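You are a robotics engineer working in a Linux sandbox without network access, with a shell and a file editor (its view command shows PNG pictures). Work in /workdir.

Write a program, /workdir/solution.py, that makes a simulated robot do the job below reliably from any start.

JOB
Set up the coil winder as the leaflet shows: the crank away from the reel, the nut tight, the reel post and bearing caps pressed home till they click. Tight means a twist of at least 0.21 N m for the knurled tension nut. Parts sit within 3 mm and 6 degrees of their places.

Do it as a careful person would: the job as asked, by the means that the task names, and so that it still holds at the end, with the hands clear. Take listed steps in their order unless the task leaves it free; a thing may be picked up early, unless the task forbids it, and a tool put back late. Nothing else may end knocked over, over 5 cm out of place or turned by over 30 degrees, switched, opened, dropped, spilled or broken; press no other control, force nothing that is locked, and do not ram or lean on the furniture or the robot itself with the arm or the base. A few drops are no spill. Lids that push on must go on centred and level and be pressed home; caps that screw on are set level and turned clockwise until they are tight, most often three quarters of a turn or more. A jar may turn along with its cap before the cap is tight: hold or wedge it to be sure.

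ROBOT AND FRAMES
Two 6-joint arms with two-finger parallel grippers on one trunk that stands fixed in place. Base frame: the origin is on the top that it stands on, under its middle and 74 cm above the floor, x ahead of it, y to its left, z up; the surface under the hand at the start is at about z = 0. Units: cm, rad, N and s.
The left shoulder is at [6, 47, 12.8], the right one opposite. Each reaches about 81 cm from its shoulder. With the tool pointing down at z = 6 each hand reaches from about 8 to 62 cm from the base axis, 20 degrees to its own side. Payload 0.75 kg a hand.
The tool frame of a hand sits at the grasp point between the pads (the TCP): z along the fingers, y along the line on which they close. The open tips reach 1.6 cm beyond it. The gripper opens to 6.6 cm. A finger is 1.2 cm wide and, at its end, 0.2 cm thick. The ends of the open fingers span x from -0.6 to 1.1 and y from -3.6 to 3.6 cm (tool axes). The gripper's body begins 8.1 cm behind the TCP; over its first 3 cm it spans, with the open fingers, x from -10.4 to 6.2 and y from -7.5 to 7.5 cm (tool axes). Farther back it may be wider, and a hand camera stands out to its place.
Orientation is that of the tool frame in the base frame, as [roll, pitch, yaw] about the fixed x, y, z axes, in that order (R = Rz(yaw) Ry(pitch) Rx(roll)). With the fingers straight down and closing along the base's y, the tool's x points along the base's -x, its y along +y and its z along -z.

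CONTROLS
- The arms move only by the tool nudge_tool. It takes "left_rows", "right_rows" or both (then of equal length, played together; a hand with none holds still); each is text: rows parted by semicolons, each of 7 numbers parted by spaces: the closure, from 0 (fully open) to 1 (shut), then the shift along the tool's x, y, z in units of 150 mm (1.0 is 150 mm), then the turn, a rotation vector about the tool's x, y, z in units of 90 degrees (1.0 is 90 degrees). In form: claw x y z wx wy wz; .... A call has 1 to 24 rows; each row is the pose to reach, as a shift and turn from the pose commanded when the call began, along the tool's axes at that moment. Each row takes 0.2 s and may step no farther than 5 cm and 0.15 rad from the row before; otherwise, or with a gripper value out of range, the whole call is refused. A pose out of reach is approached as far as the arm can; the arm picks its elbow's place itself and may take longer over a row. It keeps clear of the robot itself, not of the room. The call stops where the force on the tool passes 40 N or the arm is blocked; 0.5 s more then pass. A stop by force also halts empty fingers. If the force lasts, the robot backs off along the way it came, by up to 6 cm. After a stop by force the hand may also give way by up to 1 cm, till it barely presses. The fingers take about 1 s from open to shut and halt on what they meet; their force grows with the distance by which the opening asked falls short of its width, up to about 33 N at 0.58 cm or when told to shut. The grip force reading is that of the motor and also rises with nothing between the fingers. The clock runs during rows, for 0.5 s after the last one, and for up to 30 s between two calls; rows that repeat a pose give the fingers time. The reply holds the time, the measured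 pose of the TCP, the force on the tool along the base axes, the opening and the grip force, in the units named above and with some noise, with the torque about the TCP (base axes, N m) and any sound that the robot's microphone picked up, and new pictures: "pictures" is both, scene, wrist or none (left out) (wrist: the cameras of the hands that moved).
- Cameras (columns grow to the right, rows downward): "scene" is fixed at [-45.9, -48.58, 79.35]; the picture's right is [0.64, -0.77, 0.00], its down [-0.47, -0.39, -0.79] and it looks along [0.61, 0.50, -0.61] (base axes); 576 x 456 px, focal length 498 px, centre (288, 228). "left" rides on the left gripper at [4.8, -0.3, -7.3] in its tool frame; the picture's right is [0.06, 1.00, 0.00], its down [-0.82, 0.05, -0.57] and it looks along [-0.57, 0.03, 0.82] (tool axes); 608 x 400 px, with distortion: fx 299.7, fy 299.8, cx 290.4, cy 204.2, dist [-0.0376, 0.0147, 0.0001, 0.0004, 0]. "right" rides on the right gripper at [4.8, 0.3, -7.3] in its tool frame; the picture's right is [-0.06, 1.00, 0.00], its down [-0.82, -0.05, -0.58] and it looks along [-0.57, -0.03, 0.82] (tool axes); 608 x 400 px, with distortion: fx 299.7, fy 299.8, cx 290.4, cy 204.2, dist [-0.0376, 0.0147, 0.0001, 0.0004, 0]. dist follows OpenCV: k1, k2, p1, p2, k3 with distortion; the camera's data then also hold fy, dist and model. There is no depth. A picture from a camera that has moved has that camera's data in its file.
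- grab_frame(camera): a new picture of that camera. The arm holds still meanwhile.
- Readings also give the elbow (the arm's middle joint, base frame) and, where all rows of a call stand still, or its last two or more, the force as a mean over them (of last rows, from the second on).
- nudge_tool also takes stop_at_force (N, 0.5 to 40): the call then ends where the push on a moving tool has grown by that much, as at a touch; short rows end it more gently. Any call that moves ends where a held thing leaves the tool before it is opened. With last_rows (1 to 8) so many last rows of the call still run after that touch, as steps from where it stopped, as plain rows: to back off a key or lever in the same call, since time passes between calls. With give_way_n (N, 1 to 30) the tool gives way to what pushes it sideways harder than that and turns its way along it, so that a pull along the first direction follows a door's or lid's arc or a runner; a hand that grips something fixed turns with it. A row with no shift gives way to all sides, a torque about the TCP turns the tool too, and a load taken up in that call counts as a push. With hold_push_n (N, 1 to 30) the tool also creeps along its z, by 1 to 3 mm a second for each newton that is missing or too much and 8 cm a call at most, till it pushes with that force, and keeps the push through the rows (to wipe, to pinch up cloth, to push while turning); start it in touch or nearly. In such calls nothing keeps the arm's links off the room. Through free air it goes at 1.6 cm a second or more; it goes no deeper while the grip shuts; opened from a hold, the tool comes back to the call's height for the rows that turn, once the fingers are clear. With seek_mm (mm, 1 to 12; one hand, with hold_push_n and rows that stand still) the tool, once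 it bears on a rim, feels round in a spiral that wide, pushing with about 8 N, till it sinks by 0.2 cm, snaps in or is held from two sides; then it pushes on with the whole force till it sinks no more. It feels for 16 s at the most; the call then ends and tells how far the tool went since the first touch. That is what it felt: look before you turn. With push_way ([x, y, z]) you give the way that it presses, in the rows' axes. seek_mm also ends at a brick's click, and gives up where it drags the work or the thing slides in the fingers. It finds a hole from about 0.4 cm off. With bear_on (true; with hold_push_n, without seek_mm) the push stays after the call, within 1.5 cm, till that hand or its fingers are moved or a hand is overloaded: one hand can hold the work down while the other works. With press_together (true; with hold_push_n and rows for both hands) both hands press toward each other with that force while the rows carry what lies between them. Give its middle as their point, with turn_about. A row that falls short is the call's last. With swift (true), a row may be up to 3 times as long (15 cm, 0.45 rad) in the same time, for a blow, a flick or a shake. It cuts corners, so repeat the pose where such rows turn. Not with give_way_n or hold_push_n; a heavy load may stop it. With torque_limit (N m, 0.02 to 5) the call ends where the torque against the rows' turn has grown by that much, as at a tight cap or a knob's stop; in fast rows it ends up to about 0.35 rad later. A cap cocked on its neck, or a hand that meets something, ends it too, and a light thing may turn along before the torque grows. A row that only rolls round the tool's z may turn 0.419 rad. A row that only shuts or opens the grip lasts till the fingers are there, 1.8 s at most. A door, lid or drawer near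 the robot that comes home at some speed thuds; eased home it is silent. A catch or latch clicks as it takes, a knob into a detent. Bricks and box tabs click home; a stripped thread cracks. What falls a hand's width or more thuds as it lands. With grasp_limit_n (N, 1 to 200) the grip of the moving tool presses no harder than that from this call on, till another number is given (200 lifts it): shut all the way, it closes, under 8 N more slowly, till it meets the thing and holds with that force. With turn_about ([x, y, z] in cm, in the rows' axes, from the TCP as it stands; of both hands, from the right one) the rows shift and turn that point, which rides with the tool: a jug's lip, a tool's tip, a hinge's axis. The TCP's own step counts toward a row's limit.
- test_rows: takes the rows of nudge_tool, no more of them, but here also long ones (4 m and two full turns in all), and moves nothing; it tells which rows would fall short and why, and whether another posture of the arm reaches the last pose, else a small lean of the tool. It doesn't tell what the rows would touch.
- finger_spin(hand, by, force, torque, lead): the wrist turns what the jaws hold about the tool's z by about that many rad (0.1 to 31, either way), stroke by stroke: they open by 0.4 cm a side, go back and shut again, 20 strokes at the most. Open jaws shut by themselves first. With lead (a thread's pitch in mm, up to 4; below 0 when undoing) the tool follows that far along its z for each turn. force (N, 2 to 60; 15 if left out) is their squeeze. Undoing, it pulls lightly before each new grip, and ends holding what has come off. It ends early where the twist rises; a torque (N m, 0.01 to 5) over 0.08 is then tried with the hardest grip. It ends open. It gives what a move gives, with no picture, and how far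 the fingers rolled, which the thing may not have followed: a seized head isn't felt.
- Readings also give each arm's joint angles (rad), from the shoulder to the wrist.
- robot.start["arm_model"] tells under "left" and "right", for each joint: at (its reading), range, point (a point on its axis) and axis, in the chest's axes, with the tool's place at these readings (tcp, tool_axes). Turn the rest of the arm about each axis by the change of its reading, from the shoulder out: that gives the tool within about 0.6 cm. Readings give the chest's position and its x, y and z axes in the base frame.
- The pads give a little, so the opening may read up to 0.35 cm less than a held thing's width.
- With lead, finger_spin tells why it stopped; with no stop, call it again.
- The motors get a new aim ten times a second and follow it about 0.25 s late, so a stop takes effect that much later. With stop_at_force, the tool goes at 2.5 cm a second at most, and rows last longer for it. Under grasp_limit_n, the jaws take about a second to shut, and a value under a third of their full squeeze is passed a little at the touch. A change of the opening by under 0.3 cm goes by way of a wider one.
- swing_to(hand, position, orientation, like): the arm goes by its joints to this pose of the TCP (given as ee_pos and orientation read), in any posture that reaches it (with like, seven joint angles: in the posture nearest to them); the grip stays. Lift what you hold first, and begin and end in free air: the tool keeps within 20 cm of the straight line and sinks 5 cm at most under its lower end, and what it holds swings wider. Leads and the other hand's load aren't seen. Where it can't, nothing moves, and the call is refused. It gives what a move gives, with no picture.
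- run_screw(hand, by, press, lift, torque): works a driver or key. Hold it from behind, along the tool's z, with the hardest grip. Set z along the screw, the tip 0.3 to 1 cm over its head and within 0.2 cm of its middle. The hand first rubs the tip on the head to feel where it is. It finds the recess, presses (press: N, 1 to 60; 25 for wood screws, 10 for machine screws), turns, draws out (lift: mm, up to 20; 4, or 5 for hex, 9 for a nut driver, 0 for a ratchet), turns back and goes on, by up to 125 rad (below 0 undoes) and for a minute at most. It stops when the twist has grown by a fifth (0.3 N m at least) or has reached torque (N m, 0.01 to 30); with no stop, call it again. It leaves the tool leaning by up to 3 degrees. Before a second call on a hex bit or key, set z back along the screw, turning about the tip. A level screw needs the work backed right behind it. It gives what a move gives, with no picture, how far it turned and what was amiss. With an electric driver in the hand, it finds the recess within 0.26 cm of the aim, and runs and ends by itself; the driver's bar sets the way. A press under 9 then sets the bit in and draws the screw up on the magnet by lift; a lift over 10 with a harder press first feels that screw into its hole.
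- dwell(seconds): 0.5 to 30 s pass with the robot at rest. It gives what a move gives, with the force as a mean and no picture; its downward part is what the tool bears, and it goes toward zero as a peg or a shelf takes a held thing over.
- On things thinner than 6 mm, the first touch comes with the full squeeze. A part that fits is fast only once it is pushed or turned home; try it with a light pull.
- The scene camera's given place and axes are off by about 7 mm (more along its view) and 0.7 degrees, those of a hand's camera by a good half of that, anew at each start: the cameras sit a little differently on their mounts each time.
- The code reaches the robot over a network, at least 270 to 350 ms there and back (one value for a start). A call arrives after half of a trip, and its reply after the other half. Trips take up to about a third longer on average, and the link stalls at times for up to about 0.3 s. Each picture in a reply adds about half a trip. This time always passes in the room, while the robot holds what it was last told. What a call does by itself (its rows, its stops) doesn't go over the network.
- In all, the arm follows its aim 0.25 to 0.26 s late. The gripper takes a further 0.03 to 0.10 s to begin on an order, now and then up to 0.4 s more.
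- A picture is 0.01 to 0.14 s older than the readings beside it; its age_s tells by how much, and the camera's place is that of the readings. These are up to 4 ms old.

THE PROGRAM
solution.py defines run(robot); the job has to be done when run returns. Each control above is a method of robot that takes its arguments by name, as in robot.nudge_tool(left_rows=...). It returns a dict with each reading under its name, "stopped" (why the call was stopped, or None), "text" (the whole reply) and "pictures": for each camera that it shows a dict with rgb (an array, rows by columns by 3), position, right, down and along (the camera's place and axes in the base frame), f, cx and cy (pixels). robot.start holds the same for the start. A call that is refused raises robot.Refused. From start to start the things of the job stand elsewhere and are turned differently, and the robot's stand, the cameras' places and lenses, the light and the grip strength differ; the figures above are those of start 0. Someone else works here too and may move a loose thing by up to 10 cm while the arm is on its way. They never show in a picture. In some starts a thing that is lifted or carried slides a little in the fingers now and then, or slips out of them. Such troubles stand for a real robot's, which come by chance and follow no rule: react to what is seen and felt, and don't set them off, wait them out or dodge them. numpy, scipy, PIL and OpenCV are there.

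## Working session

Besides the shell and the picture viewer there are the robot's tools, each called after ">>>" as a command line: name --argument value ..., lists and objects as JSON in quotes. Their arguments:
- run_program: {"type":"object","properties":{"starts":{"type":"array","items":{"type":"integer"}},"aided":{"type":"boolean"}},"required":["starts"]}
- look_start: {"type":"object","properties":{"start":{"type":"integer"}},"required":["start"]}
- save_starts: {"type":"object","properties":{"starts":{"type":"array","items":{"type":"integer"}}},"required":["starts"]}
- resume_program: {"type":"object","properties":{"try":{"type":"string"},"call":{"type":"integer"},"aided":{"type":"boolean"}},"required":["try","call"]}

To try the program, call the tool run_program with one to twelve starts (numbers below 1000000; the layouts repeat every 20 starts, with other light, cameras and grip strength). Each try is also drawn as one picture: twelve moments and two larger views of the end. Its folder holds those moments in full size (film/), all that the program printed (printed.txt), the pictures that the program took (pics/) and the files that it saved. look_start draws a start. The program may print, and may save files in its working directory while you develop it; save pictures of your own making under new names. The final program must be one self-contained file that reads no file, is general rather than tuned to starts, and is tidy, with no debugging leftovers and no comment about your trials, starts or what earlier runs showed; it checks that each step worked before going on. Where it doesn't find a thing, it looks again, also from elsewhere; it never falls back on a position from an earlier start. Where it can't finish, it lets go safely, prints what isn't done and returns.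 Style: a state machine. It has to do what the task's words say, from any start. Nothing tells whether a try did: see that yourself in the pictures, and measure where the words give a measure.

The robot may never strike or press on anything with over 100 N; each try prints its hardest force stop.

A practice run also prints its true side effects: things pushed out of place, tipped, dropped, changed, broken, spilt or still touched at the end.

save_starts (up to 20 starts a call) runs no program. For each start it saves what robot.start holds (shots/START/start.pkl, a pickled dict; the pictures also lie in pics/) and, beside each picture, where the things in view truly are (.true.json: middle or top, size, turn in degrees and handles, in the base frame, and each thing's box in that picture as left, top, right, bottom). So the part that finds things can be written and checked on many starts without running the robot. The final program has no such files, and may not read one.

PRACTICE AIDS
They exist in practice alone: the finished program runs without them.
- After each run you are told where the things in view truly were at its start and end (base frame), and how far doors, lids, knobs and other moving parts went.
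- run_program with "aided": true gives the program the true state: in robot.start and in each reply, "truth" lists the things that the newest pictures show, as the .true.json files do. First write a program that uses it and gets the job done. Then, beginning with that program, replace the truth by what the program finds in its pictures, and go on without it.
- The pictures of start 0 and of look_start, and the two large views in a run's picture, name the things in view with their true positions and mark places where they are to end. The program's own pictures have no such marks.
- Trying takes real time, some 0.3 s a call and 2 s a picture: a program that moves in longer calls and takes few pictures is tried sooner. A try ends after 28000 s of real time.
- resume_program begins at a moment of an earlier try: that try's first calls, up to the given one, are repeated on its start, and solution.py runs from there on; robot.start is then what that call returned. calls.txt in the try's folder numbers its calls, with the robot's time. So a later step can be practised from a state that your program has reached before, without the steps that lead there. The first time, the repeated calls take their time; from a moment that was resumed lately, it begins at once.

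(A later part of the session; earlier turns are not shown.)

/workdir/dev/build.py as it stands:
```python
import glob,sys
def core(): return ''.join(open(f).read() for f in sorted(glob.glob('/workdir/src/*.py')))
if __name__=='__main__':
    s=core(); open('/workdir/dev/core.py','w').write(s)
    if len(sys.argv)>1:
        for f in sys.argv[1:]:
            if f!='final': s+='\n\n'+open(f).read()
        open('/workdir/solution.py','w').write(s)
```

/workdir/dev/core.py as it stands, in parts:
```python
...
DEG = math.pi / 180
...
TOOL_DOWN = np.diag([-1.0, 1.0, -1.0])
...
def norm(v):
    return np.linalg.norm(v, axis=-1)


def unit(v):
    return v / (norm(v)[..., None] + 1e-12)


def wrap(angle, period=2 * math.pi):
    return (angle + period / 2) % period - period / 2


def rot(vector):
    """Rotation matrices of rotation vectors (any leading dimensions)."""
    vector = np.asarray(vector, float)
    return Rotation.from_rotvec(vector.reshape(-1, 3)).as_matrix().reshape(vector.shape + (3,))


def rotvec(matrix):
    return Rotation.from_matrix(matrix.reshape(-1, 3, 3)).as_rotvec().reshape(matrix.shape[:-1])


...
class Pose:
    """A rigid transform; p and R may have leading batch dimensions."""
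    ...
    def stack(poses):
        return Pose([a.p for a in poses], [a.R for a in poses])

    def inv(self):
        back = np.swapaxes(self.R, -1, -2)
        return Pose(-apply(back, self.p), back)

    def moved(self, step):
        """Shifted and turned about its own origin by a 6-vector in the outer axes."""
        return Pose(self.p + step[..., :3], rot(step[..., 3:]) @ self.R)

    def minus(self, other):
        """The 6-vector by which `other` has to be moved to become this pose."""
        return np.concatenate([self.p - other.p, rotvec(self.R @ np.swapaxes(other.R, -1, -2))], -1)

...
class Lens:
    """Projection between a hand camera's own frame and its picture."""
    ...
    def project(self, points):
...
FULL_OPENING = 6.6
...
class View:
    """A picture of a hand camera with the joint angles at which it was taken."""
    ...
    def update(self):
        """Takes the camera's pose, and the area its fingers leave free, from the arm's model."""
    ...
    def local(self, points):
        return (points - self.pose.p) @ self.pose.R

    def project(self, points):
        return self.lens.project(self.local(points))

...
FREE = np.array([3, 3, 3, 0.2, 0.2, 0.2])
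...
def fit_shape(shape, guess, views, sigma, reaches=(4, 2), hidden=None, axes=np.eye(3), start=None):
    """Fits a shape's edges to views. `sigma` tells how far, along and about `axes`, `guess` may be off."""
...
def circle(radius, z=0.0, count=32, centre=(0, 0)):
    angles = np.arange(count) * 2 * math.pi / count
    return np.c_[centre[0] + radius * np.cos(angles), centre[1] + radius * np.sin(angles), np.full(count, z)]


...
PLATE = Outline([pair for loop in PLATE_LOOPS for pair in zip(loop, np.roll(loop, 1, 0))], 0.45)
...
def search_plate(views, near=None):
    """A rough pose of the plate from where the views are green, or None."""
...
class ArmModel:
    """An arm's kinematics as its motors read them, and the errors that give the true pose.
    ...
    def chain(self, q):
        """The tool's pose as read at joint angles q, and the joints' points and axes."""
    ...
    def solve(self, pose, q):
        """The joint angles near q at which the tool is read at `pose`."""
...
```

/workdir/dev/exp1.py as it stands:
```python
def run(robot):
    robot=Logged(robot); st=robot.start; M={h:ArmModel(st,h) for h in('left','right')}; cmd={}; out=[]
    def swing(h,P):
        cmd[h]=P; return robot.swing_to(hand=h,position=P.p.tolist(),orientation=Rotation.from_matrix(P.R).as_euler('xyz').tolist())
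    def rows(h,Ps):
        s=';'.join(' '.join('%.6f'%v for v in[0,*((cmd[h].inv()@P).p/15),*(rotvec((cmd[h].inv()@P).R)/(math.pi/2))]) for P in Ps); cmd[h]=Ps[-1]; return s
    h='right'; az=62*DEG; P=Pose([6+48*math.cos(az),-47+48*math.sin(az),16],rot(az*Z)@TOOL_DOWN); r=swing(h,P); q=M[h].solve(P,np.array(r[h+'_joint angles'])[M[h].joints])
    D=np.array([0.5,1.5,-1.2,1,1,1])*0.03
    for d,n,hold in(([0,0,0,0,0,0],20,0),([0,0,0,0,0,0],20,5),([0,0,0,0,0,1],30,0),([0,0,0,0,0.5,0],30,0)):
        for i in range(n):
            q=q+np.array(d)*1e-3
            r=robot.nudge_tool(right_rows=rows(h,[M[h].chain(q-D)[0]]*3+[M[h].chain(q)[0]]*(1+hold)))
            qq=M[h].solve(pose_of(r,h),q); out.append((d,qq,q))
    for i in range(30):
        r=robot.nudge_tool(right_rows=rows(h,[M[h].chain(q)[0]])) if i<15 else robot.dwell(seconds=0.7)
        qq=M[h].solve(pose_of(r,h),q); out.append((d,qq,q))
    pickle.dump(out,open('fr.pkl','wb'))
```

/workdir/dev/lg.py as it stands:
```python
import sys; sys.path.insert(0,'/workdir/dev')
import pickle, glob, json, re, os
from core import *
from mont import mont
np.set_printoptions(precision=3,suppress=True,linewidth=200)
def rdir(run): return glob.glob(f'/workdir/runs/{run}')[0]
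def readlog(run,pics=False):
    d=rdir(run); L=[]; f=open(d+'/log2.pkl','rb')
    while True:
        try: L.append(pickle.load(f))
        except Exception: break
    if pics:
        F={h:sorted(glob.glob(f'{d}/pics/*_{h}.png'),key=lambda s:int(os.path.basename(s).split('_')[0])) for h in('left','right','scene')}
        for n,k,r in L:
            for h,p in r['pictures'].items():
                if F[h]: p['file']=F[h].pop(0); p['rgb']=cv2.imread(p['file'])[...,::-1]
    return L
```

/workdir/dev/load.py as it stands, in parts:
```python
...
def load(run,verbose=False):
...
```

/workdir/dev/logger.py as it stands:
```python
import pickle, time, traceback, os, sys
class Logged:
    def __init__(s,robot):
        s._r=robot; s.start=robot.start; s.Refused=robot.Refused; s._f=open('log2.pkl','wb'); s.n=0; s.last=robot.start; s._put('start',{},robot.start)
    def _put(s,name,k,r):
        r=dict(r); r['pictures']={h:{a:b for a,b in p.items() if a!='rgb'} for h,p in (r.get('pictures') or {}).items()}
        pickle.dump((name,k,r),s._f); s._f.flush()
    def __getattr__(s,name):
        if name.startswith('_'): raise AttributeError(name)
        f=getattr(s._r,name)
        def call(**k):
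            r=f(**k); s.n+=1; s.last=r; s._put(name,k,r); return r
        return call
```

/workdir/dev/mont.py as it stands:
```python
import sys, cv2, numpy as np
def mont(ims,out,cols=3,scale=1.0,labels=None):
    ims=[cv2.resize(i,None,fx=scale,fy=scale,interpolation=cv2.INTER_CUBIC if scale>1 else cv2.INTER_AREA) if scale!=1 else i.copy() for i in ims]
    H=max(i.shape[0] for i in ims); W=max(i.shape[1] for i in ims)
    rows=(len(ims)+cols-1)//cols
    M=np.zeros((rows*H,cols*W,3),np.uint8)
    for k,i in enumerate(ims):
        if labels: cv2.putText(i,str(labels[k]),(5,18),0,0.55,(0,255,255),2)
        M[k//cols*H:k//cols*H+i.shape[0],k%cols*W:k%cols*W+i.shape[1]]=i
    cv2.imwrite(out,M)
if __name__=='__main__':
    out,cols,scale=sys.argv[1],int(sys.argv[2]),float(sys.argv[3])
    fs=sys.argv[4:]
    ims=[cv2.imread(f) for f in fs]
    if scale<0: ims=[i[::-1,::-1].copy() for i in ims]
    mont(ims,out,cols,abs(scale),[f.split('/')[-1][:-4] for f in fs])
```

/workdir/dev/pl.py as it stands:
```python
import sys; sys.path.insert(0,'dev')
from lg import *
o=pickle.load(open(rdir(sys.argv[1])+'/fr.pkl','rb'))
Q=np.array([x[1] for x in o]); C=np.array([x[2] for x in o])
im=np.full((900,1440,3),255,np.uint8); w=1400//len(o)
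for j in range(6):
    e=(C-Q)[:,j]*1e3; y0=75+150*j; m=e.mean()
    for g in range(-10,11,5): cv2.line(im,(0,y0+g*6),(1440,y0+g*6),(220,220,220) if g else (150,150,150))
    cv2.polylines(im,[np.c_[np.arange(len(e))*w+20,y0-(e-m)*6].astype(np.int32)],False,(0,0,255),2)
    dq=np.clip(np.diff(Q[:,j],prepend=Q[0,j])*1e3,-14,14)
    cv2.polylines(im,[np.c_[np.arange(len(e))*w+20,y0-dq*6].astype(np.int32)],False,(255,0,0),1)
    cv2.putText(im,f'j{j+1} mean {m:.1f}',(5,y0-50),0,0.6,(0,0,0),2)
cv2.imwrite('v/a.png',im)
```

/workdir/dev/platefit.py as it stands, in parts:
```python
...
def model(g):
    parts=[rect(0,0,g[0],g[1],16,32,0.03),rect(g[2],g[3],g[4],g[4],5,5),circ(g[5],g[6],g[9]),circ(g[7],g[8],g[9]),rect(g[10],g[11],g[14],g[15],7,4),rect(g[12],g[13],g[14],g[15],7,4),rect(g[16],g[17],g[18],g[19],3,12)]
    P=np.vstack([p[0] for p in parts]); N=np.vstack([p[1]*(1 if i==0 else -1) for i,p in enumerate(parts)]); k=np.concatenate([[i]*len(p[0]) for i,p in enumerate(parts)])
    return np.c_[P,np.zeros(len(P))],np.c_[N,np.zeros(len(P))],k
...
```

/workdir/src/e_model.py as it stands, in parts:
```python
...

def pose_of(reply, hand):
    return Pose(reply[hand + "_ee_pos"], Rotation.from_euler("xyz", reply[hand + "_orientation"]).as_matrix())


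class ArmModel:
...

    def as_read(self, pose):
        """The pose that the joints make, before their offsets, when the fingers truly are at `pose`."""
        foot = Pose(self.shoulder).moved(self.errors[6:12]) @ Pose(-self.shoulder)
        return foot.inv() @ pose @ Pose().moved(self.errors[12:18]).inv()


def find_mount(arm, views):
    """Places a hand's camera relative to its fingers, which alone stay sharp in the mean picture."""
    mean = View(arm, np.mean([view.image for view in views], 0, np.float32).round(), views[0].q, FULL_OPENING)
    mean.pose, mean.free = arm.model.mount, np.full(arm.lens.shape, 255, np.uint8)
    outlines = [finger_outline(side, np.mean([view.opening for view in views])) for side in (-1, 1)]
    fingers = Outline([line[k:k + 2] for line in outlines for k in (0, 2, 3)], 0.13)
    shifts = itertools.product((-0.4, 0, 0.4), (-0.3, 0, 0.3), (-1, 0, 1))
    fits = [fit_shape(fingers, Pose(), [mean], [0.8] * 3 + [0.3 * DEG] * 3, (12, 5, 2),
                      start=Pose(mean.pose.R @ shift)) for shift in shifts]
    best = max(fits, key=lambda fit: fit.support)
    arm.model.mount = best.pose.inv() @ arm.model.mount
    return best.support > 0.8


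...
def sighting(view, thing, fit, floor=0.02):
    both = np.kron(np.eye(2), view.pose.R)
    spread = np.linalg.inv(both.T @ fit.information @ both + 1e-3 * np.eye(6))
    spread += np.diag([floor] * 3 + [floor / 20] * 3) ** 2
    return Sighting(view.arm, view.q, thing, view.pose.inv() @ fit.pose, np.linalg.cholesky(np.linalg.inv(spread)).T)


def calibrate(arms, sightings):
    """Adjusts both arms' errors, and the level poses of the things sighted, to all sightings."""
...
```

```bash
cd /workdir && python3 dev/pl.py 010_start2; python3 - <<'E'
import sys; sys.path.insert(0,'dev')
from lg import *
L=readlog('010_start2'); print([l[2]['right_force'][1] for l in L])
E
```

```text
[-0.6, -13.7, -13.0, -14.0, -12.6, -13.5, -13.4, -12.6, -13.3, -12.9, -13.5, -12.3, -13.3, -12.7, -13.4, -13.3, -12.5, -12.7, -12.8, -12.7, -14.2, -13.3, -13.8, -12.4, -13.5, -13.3, -10.9, -13.1, -13.5, -13.6, -13.3, -11.8, -12.7, -13.8, -13.7, -13.0, -13.8, -13.2, -7.6, -11.9, -13.3, -12.9, -12.8, -13.3, -14.5, -12.8, -13.1, -13.4, -13.7, -13.3, -13.0, -14.2, -13.2, -13.2, -13.7, -12.7, -14.1, -13.0, -12.3, -13.2, -12.2, -13.9, -14.1, -12.6, -12.9, -13.1, -13.2, -14.6, -13.4, -13.0, -11.9, -14.3, -13.5, -13.8, -13.6, -13.5, -13.5, -13.9, -13.3, -12.9, -13.9, -14.1, -13.5, -13.7, -13.8, -13.8, -13.4, -14.2, -13.8, -13.5, -13.7, -13.9, -12.8, -13.9, -9.7, -13.6, -12.9, -13.1, -14.4, -13.3, -13.5, -14.0, -13.6, -11.8, -10.6, -10.5, -10.0, -9.2, -9.2, -8.3, -7.9, -7.2, -7.4, -8.1, -6.3, -6.8, -6.8, -5.6, -5.5, -5.1, -3.7, -4.1, -4.0, -3.9, -3.6, -2.3, -2.8, -2.8, -2.5, -3.2, -1.8, -1.8]
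```

View /workdir/v/a.png

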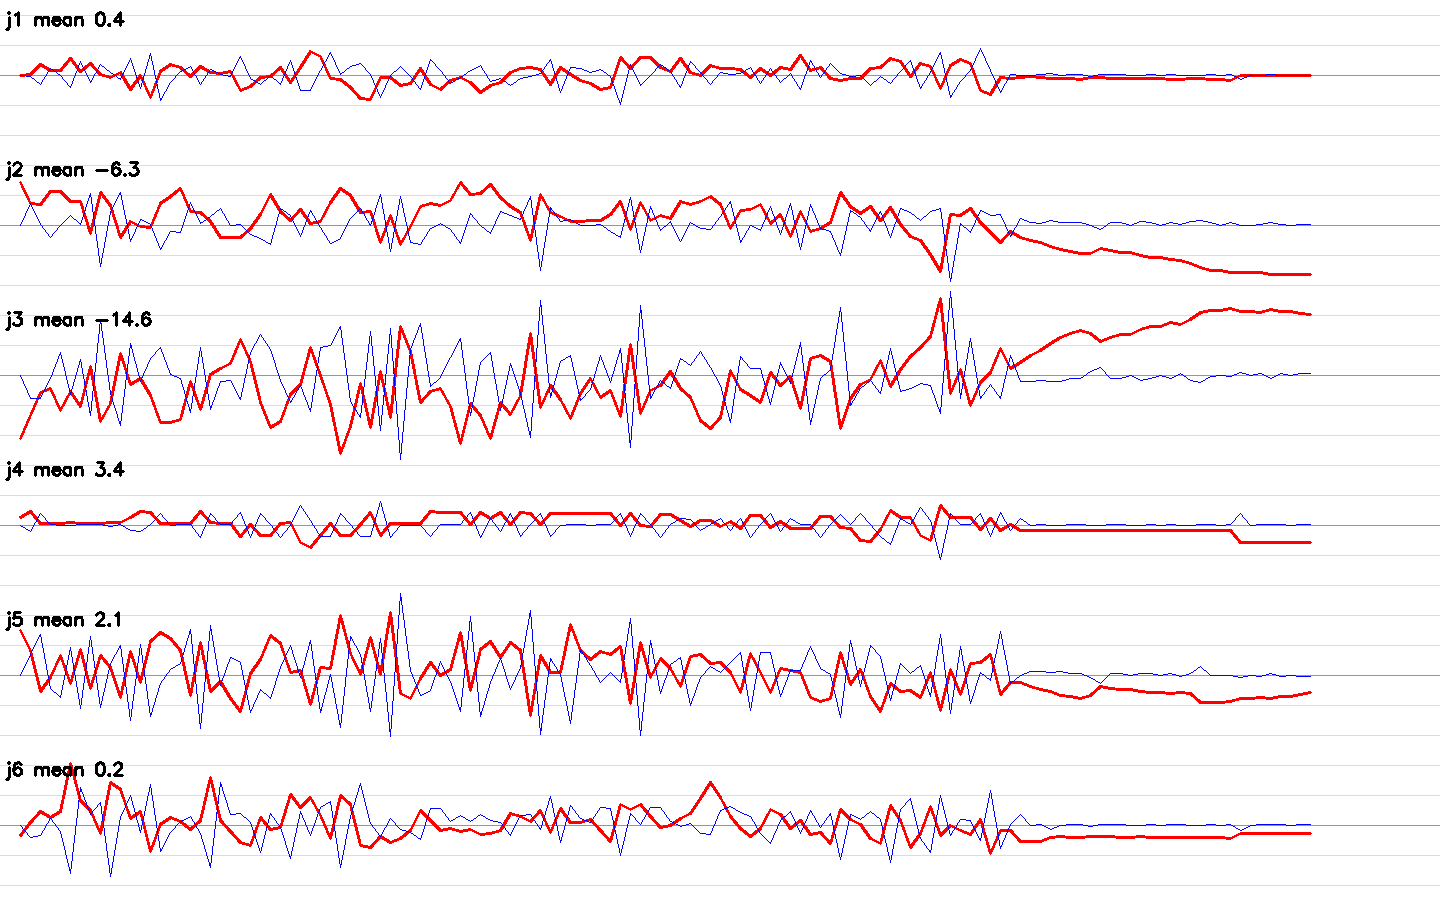

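```bash
cd /workdir && cat > dev/simctl.py <<'E'
import sys; sys.path.insert(0,'dev')
from lg import *
L=readlog('010_start2'); M=ArmModel(L[0][2],'right')
o=pickle.load(open(rdir('010_start2')+'/fr.pkl','rb'))[:100]
E=np.array([np.r_[(D:=M.chain(x[2])[0].inv()@M.chain(x[1])[0]).p*10,rotvec(D.R)*1e3] for x in o]); E-=E.mean(0)
print('sd',E.std(0),'rho',(E[1:]*E[:-1]).mean(0)/E.var(0))
rng=np.random.default_rng(0)
for r_ in(36,48,56):
  az=62*DEG; P=Pose([6+r_*math.cos(az),-47+r_*math.sin(az),7],rot(az*Z)@TOOL_DOWN); q0=M.solve(P,o[0][1]); P,pts,ax=M.chain(q0)
  J=np.c_[np.cross(ax,P.p-pts),ax].T; Ji=np.linalg.inv(J); Jt=np.c_[np.cross(ax,P.p-3*Z-pts),ax].T
  half=np.array([1.8,2+.24*r_,8,3.4,3.5,2.3])*1e-3; sig=np.r_[[0.06]*3,[0.0028]*3]; rho=0.8; N=1500
  def trial(gain,scale,k,steps):
    H=half*(1+0.15*rng.normal(size=(N,6))); mid=rng.normal(size=(N,6))*[.3,3,2.5,.5,1,.3]*1e-3
    n=rng.normal(size=(N,6))*sig; z=sum(steps); goal=Ji@[0,0,z,0,0,0]; lean=np.tile(np.sign(-Ji[:,2]),(N,1)); lean[:,[0,3,5]]=rng.choice([-1,1],(N,3)); bias=np.zeros((N,6))
    cmd=goal+lean*half*k; q=cmd+n@Ji.T-mid-lean*H; act=cmd+n@Ji.T; entry=np.full((N,6),np.nan)
    for s in list(steps)[:-1]+[steps[-1]+0.5]:
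        bias+=gain*(goal-q); z-=s; goal=Ji@[0,0,z,0,0,0]
        lean=np.clip((goal-q)/scale,-1,1) if scale>0 else np.clip(lean+(goal-q)/-scale,-1,1)
        new=goal+lean*half*k+bias
        for f in(.5,1):
            n=rho*n+np.sqrt(1-rho**2)*rng.normal(size=(N,6))*sig; a=cmd+(new-cmd)*f+n@Ji.T
            for g in np.linspace(.125,1,8):
                c=act+(a-act)*g-mid; q=np.clip(q,c-H,c+H); x=q@Jt.T; m=(x[:,2]<0)&np.isnan(entry[:,0]); entry[m]=x[m]
            act=a
        cmd=new
    e=norm(entry[:,:2])*10; return np.nanpercentile(e,[50,90,99]).round(2),np.nanpercentile(norm(entry[:,3:5])/DEG,90).round(2)
  for steps in([.3],[.3,.3,.3],[.3,.2,.2,.2,.2]):
    res=[(trial(g,sc,k,steps),g,sc,k) for g in(0,.25,.5) for sc in(.001,.003,.008,-.003) for k in(.6,.8,1)]
    res.sort(key=lambda x:x[0][0][1]); print(r_,steps,res[0],res[1],res[2],'worst',res[-1])
E
python3 dev/simctl.py | sed 's/array//g; s/np.float64//g'
```

```text
sd [0.66  0.8   0.698 1.413 2.031 2.471] rho [ 0.437  0.485  0.369  0.415 -0.03   0.366]
36 [0.3] ((([0.91, 1.76, 2.62]), (0.43)), 0.5, 0.001, 0.8) ((([0.91, 1.76, 2.41]), (0.43)), 0.5, -0.003, 0.8) ((([0.94, 1.79, 2.64]), (0.43)), 0.5, 0.003, 1) worst ((([1.45, 2.88, 3.95]), (0.71)), 0, 0.008, 0.6)
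36 [0.3, 0.3, 0.3] ((([0.6 , 1.09, 1.73]), (0.27)), 0.5, 0.001, 0.6) ((([0.57, 1.1 , 1.66]), (0.25)), 0.5, 0.003, 0.8) ((([0.56, 1.12, 1.78]), (0.26)), 0.5, 0.001, 0.8) worst ((([1.4 , 2.84, 3.99]), (0.7)), 0, 0.008, 0.6)
36 [0.3, 0.2, 0.2, 0.2, 0.2] ((([0.56, 1.13, 1.89]), (0.28)), 0.5, 0.001, 0.6) ((([0.61, 1.13, 1.81]), (0.27)), 0.5, 0.008, 0.6) ((([0.58, 1.13, 1.78]), (0.29)), 0.5, 0.008, 0.8) worst ((([1.39, 2.9 , 3.98]), (0.69)), 0, -0.003, 0.6)
48 [0.3] ((([0.9 , 1.59, 2.25]), (0.44)), 0.5, 0.001, 0.8) ((([0.89, 1.65, 2.36]), (0.43)), 0.5, -0.003, 0.8) ((([0.89, 1.67, 2.54]), (0.47)), 0.5, 0.001, 1) worst ((([1.24, 2.42, 3.47]), (0.67)), 0, 0.001, 0.6)
48 [0.3, 0.3, 0.3] ((([0.58, 1.14, 1.83]), (0.3)), 0.5, 0.001, 0.6) ((([0.57, 1.14, 1.96]), (0.3)), 0.5, 0.001, 0.8) ((([0.62, 1.14, 1.72]), (0.29)), 0.5, 0.003, 0.6) worst ((([1.26, 2.4 , 3.35]), (0.68)), 0, 0.008, 0.6)
48 [0.3, 0.2, 0.2, 0.2, 0.2] ((([0.61, 1.2 , 1.85]), (0.3)), 0.5, 0.008, 0.6) ((([0.61, 1.23, 1.82]), (0.3)), 0.5, 0.008, 0.8) ((([0.61, 1.26, 1.84]), (0.34)), 0.25, 0.008, 1) worst ((([1.17, 2.42, 3.36]), (0.65)), 0, 0.003, 0.6)
56 [0.3] ((([0.81, 1.47, 2.23]), (0.44)), 0.5, 0.003, 0.8) ((([0.8 , 1.5 , 2.16]), (0.43)), 0.5, 0.001, 0.8) ((([0.81, 1.5 , 2.11]), (0.42)), 0.5, -0.003, 0.8) worst ((([1.08, 2.03, 2.85]), (0.63)), 0, 0.001, 0.6)
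56 [0.3, 0.3, 0.3] ((([0.64, 1.26, 1.92]), (0.31)), 0.5, 0.003, 0.8) ((([0.65, 1.27, 2.  ]), (0.31)), 0.5, 0.003, 0.6) ((([0.62, 1.28, 2.04]), (0.32)), 0.5, 0.001, 0.8) worst ((([1.  , 1.92, 2.69]), (0.58)), 0, -0.003, 0.6)
56 [0.3, 0.2, 0.2, 0.2, 0.2] ((([0.72, 1.35, 2.13]), (0.39)), 0.25, 0.008, 0.8) ((([0.71, 1.38, 2.  ]), (0.38)), 0.25, 0.008, 1) ((([0.76, 1.39, 2.08]), (0.37)), 0.25, -0.003, 1) worst ((([0.95, 1.92, 2.68]), (0.62)), 0, 0.008, 0.6)
```

```bash
cd /workdir && python3 - <<'E'
s=open('src/e_model.py').read()
old=s[s.index('    def as_read(self, pose):'):s.index('def find_mount')]
new='''    def joints_for(self, pose):
        """Joint angles that truly bring the fingers to `pose`; NaN where there are none."""
        foot = Pose(self.shoulder).moved(self.errors[6:12]) @ Pose(-self.shoulder)
        pose = foot.inv() @ pose @ Pose().moved(self.errors[12:18]).inv()
        wrist = pose.p - HAND_LENGTH * pose.R[..., 2] - self.shoulder
        near = (norm(wrist) < WRIST_REACH) & (norm(wrist[..., :2]) > 8)
        wrist, pose = wrist[near], pose[near]
        azimuth = np.arctan2(wrist[:, 1], wrist[:, 0])
        bend = np.arccos(norm(wrist) / ARM_LENGTH)
        shoulder, elbow = np.arccos(unit(wrist)[:, 2]) - bend - 0.2, 2 * bend + 0.2
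        yaw = np.arctan2(-pose.R[:, 1, 0] - pose.R[:, 0, 1], pose.R[:, 1, 1] - pose.R[:, 0, 0])
        seed = np.c_[-azimuth, shoulder, elbow, 0 * yaw, math.pi - shoulder - elbow, azimuth - yaw]
        q = np.full(near.shape + (6,), np.nan)
        if near.any():
            q[near] = wrap(self.solve(pose, seed) - self.errors[:6])
        within = ((q > self.limits[:, 0] + 0.05) & (q < self.limits[:, 1] - 0.05)).all(-1) & (q[..., 4] > 0.25)
        return np.where(within[..., None], q, np.nan)


'''
s=s.replace(old,new).replace('def pose_of(','HAND_LENGTH = 20.0\nARM_LENGTH = 60.6\nWRIST_REACH = 59.6\n\n\ndef pose_of(')
open('src/e_model.py','w').write(s)
E
cat > src/f_arm.py <<'E'


# ---------------------------------------------------------------------------------- moving an arm

class Setback(Exception):
    """A step did not go as it should."""


class Arm:
    """Moves one hand by true poses, making up for the sag and the friction of its joints."""
    ROW_SHIFT, ROW_TURN, ROWS = 4.6, 0.14, 24

    def __init__(self, robot, name):
        self.robot, self.name, self.side = robot, name, 1 if name == "left" else -1
        self.model = ArmModel(robot.start, name)
        self.lens = Lens(robot.start["pictures"][name])
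        self.opening_asked, self.bias, self.clicks = FULL_OPENING, np.zeros(6), 0
        self.read(robot.start)
        self.goal, self.aim = self.q, pose_of(robot.start, name)

    def read(self, reply):
        self.reply = reply
        angles = np.array(reply[self.name + "_joint angles"])[self.model.joints]
        self.q = self.model.solve(pose_of(reply, self.name), angles)
        self.opening = reply[self.name + "_width"]
        self.clicks += "click" in str(reply.get("sound", ""))

    @property
    def tool(self):
        return self.model.tool(self.q)

    def joints_for(self, pose):
        q = self.model.joints_for(pose)
        if np.isnan(q).any():
            raise Setback(f"a pose is out of the {self.name} arm's reach")
        return q

    def lead(self, q, travel):
        """How far the motors must be aimed beyond joint angles q to get there by `travel`."""
        reach = norm(self.model.chain(q)[1][..., 4, :2] - self.model.shoulder[:2])[..., None]
        sag = np.array([0, 6.3, -7.3, 0, 0, 0]) - reach * [0, 0.55, 0, 0, 0, 0]
        friction = np.array([1.3, 1.5, 6.0, 2.5, 2.6, 1.7]) + reach * [0, 0.18, 0, 0, 0, 0]
        return (sag + friction * np.clip(travel / 0.003, -1, 1)) / 1000 + self.bias

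    def send(self, aims, picture=False, **options):
        """Runs rows that lead the motors' aim through these poses."""
        rows = []
        for before, after in zip([self.aim] + aims, aims):
            step = after.minus(before)
            count = int(max(norm(step[:3]) / self.ROW_SHIFT, norm(step[3:]) / self.ROW_TURN)) + 1
            rows += [before.moved(step * (k + 1) / count) for k in range(count)]
        closure = float(np.clip(1 - self.opening_asked / FULL_OPENING, 0, 1))
        while rows:
            batch, rows = Pose.stack(rows[:self.ROWS]), rows[self.ROWS:]
            steps = (self.aim.inv() @ batch).minus(Pose()) / np.repeat([15, math.pi / 2], 3)
            options[self.name + "_rows"] = ";".join(" ".join(f"{v:.6f}" for v in (closure, *s)) for s in steps)
            self.read(self.robot.nudge_tool(pictures="wrist" if picture and not rows else "none", **options))
            self.aim = batch[-1]
            if self.reply["stopped"]:
                self.goal, self.aim = self.q, pose_of(self.reply, self.name)
                raise Setback(f"the {self.name} arm stopped: {self.reply['stopped']}")

    def follow(self, path, opening=None, rest=0, **options):
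        """Goes through rows of joint angles and then stands still for `rest` rows."""
        path = np.atleast_2d(path)
        self.opening_asked = self.opening_asked if opening is None else opening
        aims = self.model.chain(path + self.lead(path, np.diff(path, axis=0, prepend=[self.q])))[0]
        self.goal = path[-1]
        self.send([aims[k] for k in range(len(path))] + [aims[-1]] * rest, **options)

    def rows_between(self, start, end, shift=3.5):
        poses = self.model.chain(np.linspace(start, end, 13))[0]
        steps = poses[1:].minus(poses[:-1])
        count = int(12 * max(norm(steps[:, :3]).max() / shift, norm(steps[:, 3:]).max() / 0.125)) + 1
        return np.linspace(start, end, count + 1)[1:]

    def line(self, pose, step=2.0, **options):
        """Goes straight to a pose, `step` cm a row."""
        start = self.model.tool(self.goal)
        way = pose.minus(start)
        count = int(max(norm(way[:3]) / step, norm(way[3:]) / 0.1)) + 1
        self.follow(self.joints_for(start.moved(np.linspace(0, way, count + 1)[1:])), **options)

    def learn(self):
        """Takes part of the error left by a move in free air into the next ones."""
        self.bias = np.clip(self.bias + 0.5 * (self.goal - self.q), -0.04, 0.04)

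    def grip(self, opening, **options):
        """Moves the fingers alone."""
        self.opening_asked = opening
        self.send([self.aim] * 2, **options)

    def swing(self, q):
        """Goes to joint angles by an absolute order, after which the motors' aim is known again."""
        self.goal, self.bias = q, np.zeros(6)
        self.aim = self.model.chain(q + self.lead(q, 0 * q))[0]
        like = np.zeros(7)
        like[self.model.joints] = q
        self.read(self.robot.swing_to(hand=self.name, position=self.aim.p.tolist(), like=like.tolist(),
                                      orientation=Rotation.from_matrix(self.aim.R).as_euler("xyz").tolist()))

    def look(self):
        if self.name not in (self.reply.get("pictures") or {}):
            self.send([self.aim], picture=True)
        return View(self, self.reply["pictures"].pop(self.name)["rgb"], self.q, self.opening)
E
cat > dev/exp2.py <<'E'
class NS:
    def __init__(s,**k): s.__dict__.update(k)
def facing(arm,p,turn,pitch=0,roll=0):
    d=p-arm.model.shoulder; return rot((math.atan2(d[1],d[0])+turn*DEG)*Z)@rot(-pitch*DEG*Y)@rot(roll*DEG*X)@TOOL_DOWN
def travel(a,P,**k): a.follow(a.rows_between(a.goal,a.joints_for(P)),**k)
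def park(a): travel(a,Pose([30,47*a.side,24],TOOL_DOWN))
def calib(robot):
    arms=[Arm(robot,h) for h in('right','left')]; plate=NS(pose=None); S=[]
    m=[t for t in robot.start['truth'] if 'mandrel' in t['name']][0]['centre']; c=np.array([m[0]-6,m[1]+27,2.])
    for a in arms: a.swing(a.joints_for(Pose([30,47*a.side,24],TOOL_DOWN)))
    for a in arms:
        W=[]; sg=a.side
        for rel,pitch,roll,z in[(-130,0,0,14),(-80,-15,12,19),(-40,0,-15,14),(0,-20,0,20),(-15,0,0,13),(30,0,15,15),(80,-15,-12,19),(130,0,0,14)]:
            t=c+[0,sg*6,0]
            while True:
                R=facing(a,t,sg*rel,pitch,sg*roll); view=R@[-0.3,0,0.95]; P=Pose(t-view*(z+5)/-view[2]-R@[4.8,0,-7.3],R)
                if not np.isnan(a.model.joints_for(P+[0,-sg*1.5,0])).any(): break
                t[1]+=sg
            travel(a,P,rest=2,picture=True); W.append(a.look())
        find_mount(a,W)
        for v in W: v.update()
        if plate.pose is None: plate.pose=search_plate(W)
        for v in W:
            g=search_plate([v],plate.pose)
            if g is None: continue
            f=fit_shape(PLATE,g,[v],FREE,(20,12,6,3,2))
            if f.support>0.7: S.append(sighting(v,plate,f))
        park(a)
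    calibrate(arms,S); return arms,plate,S
def dump(obj,name):
    class P(pickle.Pickler):
        def persistent_id(s,o):
            if isinstance(o,Logged): return 'robot'
            if isinstance(o,type) and globals().get(o.__name__) is o and o.__module__==__name__: return 'class '+o.__name__
    with open(name,'wb') as f: P(f).dump(obj)
E
cat > dev/exp3.py <<'E'
def run(robot):
    robot=Logged(robot); arms,plate,S=calib(robot); V=[]; done=set()
    for t in sorted(robot.start['truth'],key=lambda t:t['centre'][1]):
        n=t['name'].split()[-1]; c=np.array(t['centre'])
        if n not in 'upright mandrel disc reel collar pin roller cap post nut'.split() or n in done or c[0]<15 or c[0]>35: continue
        done.add(n); a=arms[int(c[1]>0)]; b=arms[int(c[1]<=0)]
        if abs(b.tool.p[1])<45: park(b)
        for rel,pitch,roll,dist in((0,-20,0,15),(-70,-20,0,15),(-140,-15,0,15),(-60,25,0,14),(70,-20,0,15),(140,-20,0,15)):
            R=facing(a,c,rel,pitch,roll)
            for dist in np.arange(dist,30):
                P=Pose(c-R@unit(np.array([-0.5,0,0.87]))*dist-R@[4.8,0,-7.3],R)
                tips=P(np.array([[0,y,z] for y in(-3.5,3.5) for z in(1.6,-2,-6)]+[[6,0,-7]]))
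                if all(u['centre'][2]*2+1.5<p[2] or norm(p[:2]-u['centre'][:2])>max(u['size'][:2])/2+2 for p in tips for u in robot.start['truth'] if u['name']!='leaflet') and tips[:,2].min()>4: break
            try:
                travel(a,P+Z*max(0,16-P.p[2])); a.line(P,rest=2,picture=True); v=a.look(); v.t=t; V.append(v); a.line(P+Z*max(0,16-P.p[2]))
            except Setback as e: print(n,rel,e)
    dump(NS(arms=arms,plate=plate,S=S,V=V),'d.pkl')
E
python3 dev/build.py dev/logger.py dev/exp2.py dev/exp3.py
```

```text
(no output)
```

>>> run_program --starts '[0,2]' --aided true

```text
start 0: the program ran to its end; ended at 409 s after 157 calls; force stops 0; side effects: none; picture: runs/011_start0/film.png
truly, at the start (base frame, cm): winder upright middle [19.3, 17.5, 3.9], turned 133.0 degrees; winder upright middle [36.3, 4.3, 3.9], turned -170.0 degrees; crank mandrel middle [28.1, -34.1, 3.0], turned -90.0 degrees; cork brake disc middle [3.3, 19.4, 0.4], turned 97.0 degrees; copper wire reel middle [19.9, 30.7, 2.0], turned -72.0 degrees; blue collar middle [2.5, 33.7, 0.6], turned -6.0 degrees; guide pin middle [30.0, 6.4, 2.3], turned 25.0 degrees; guide roller middle [33.0, -1.5, 1.0], turned 31.0 degrees; guide pin middle [37.8, -9.1, 2.3], turned 30.0 degrees; guide roller middle [37.0, -32.0, 1.0], turned -85.0 degrees; bearing cap middle [20.6, -28.3, 0.9], turned 30.0 degrees; bearing cap middle [10.3, -5.4, 0.9], turned -73.0 degrees; reel post middle [28.9, 37.3, 4.7], turned 7.0 degrees; knurled tension nut middle [27.8, 31.0, 0.7], turned 154.0 degrees; leaflet middle [52.5, -7.4, 13.3], turned -96.0 degrees; g clamp middle [47.5, 35.0, 1.3], turned 82.0 degrees
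truly, at the end (base frame, cm): winder upright middle [19.3, 17.5, 3.9], turned 133.0 degrees; winder upright middle [36.3, 4.3, 3.9], turned -170.0 degrees; crank mandrel middle [28.1, -34.1, 3.0], turned -90.0 degrees; cork brake disc middle [3.3, 19.4, 0.4], turned 97.0 degrees; copper wire reel middle [19.9, 30.7, 2.0], turned -72.0 degrees; blue collar middle [2.5, 33.7, 0.6], turned -6.0 degrees; guide pin middle [30.0, 6.4, 2.3], turned 25.0 degrees; guide roller middle [33.0, -1.5, 1.0], turned 31.0 degrees; guide pin middle [37.8, -9.1, 2.3], turned 30.0 degrees; guide roller middle [37.0, -32.0, 1.0], turned -85.0 degrees; bearing cap middle [20.6, -28.3, 0.9], turned 30.0 degrees; bearing cap middle [10.3, -5.4, 0.9], turned -73.0 degrees; reel post middle [28.9, 37.3, 4.7], turned 7.0 degrees; knurled tension nut middle [27.8, 31.0, 0.7], turned 154.0 degrees; g clamp middle [47.5, 35.0, 1.3], turned 82.0 degrees; yellow bead pack middle [49.5, 51.5, 1.8], turned 5.0 degrees
cap -60 a pose is out of the right arm's reach
roller 0 a pose is out of the right arm's reach
roller -70 a pose is out of the right arm's reach
reel -140 the left arm stopped: stopped in row 5 (left hand): the arm was blocked (upper arm on something outside); the commanded pose is now the measured one
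reel 140 the left arm stopped: stopped in row 9 (left hand): the arm was blocked (upper arm on something outside); the commanded pose is now the measured one

start 2: the program ran to its end; ended at 342 s after 132 calls; force stops 0; side effects: none; picture: runs/011_start2/film.png
truly, at the start (base frame, cm): winder upright middle [43.9, 38.4, 0.8], turned -34.0 degrees; winder upright middle [27.8, 55.7, 3.9], turned 15.0 degrees; crank mandrel middle [33.1, -19.1, 3.0], turned -90.0 degrees; cork brake disc middle [17.8, 24.4, 0.4], turned 106.0 degrees; copper wire reel middle [6.6, 8.5, 2.0], turned -19.0 degrees; blue collar middle [26.8, 46.3, 0.6], turned 107.0 degrees; guide pin middle [12.5, 22.9, 2.3], turned 20.0 degrees; guide roller middle [21.5, -30.2, 1.0], turned -53.0 degrees; guide pin middle [11.5, 34.6, 0.6], turned 11.0 degrees; guide roller middle [11.8, -9.0, 1.0], turned -133.0 degrees; bearing cap middle [40.4, -28.6, 0.9], turned -32.0 degrees; bearing cap middle [37.2, 6.6, 0.9], turned -79.0 degrees; reel post middle [24.7, 35.8, 4.7], turned 17.0 degrees; knurled tension nut middle [36.1, 23.5, 0.7], turned 27.0 degrees; copper elbow middle [52.5, -50.0, 1.3], turned -50.0 degrees; adjustable spanner middle [54.5, -34.0, 0.8], turned -98.0 degrees
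truly, at the end (base frame, cm): winder upright middle [43.9, 38.4, 0.8], turned -34.0 degrees; winder upright middle [27.8, 55.7, 3.9], turned 15.0 degrees; crank mandrel middle [33.1, -19.1, 3.0], turned -90.0 degrees; cork brake disc middle [17.8, 24.4, 0.4], turned 106.0 degrees; copper wire reel middle [6.6, 8.5, 2.0], turned -19.0 degrees; blue collar middle [26.8, 46.3, 0.6], turned 107.0 degrees; guide pin middle [12.5, 22.9, 2.3], turned 20.0 degrees; guide roller middle [21.5, -30.2, 1.0], turned -53.0 degrees; guide pin middle [11.5, 34.6, 0.6], turned 11.0 degrees; guide roller middle [11.8, -9.0, 1.0], turned -133.0 degrees; bearing cap middle [40.4, -28.6, 0.9], turned -32.0 degrees; bearing cap middle [37.2, 6.6, 0.9], turned -79.0 degrees; reel post middle [24.7, 35.8, 4.7], turned 17.0 degrees; knurled tension nut middle [36.1, 23.5, 0.7], turned 27.0 degrees; g clamp middle [52.5, 50.0, 1.3], turned 82.0 degrees; copper elbow middle [52.5, -50.0, 1.3], turned -50.0 degrees
```

```bash
cd /workdir && cat >> dev/lg.py <<'E'
import core
class NS:
    def __init__(s,**k): s.__dict__.update(k)
def undump(path,robot=None):
    class U(pickle.Unpickler):
        def persistent_load(s,p): return robot if p=='robot' else getattr(core,p[6:],NS)
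    return U(open(path,'rb')).load()
def crop(v,c,size,out=300,draw=None):
    px=v.project(np.array(c,float)); s=out/(size*300/v.local(np.array(c,float))[2]); A=np.array([[-s,0,out/2+s*px[0]],[0,-s,out/2+s*px[1]]])
    im=cv2.warpAffine(np.ascontiguousarray(v.image[...,::-1]),A,(out,out),flags=cv2.INTER_CUBIC)
    for pts,col in draw or []:
        if len(pts):
            for p in v.project(pts)@A[:,:2].T+A[:,2]: cv2.circle(im,(int(p[0]*8),int(p[1]*8)),5,col,-1,cv2.LINE_AA,3)
    return im
E
python3 - <<'E'
import sys; sys.path.insert(0,'dev')
from lg import *
V=[v for s in(0,2) for v in undump(rdir(f'011_start{s}')+'/d.pkl').V]
print([ (i,v.t['name'].split()[-1]) for i,v in enumerate(V)][::3])
ims=[];lab=[]
for n in 'upright post cap mandrel'.split():
    W=[(i,v) for i,v in enumerate(V) if v.t['name'].endswith(n)]
    for i,v in [W[k] for k in(0,1,4,-2,-5)]:
        im=crop(v,v.t['centre'],max(v.t['size'])*1.15,380)
        if n=='cap': im=(255*(im/255)**0.5).astype(np.uint8)
        ims.append(im); lab.append(i)
mont(ims,'v/a.png',5,1,lab)
ims=[];lab=[]
for n in 'pin roller reel nut disc collar'.split():
    W=[(i,v) for i,v in enumerate(V) if v.t['name'].endswith(n)]
    for i,v in [W[k] for k in(0,-2)]: ims.append(crop(v,v.t['centre'],max(v.t['size'])*1.4,330)); lab.append(i)
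mont(ims,'v/b.png',4,1,lab)
E
```

```text
[(0, 'mandrel'), (3, 'mandrel'), (6, 'cap'), (9, 'cap'), (12, 'roller'), (15, 'pin'), (18, 'pin'), (21, 'upright'), (24, 'upright'), (27, 'reel'), (30, 'reel'), (33, 'nut'), (36, 'nut'), (39, 'post'), (42, 'post'), (45, 'roller'), (48, 'roller'), (51, 'mandrel'), (54, 'mandrel'), (57, 'disc'), (60, 'disc'), (63, 'post'), (66, 'post'), (69, 'collar'), (72, 'collar'), (75, 'upright'), (78, 'upright')]
```

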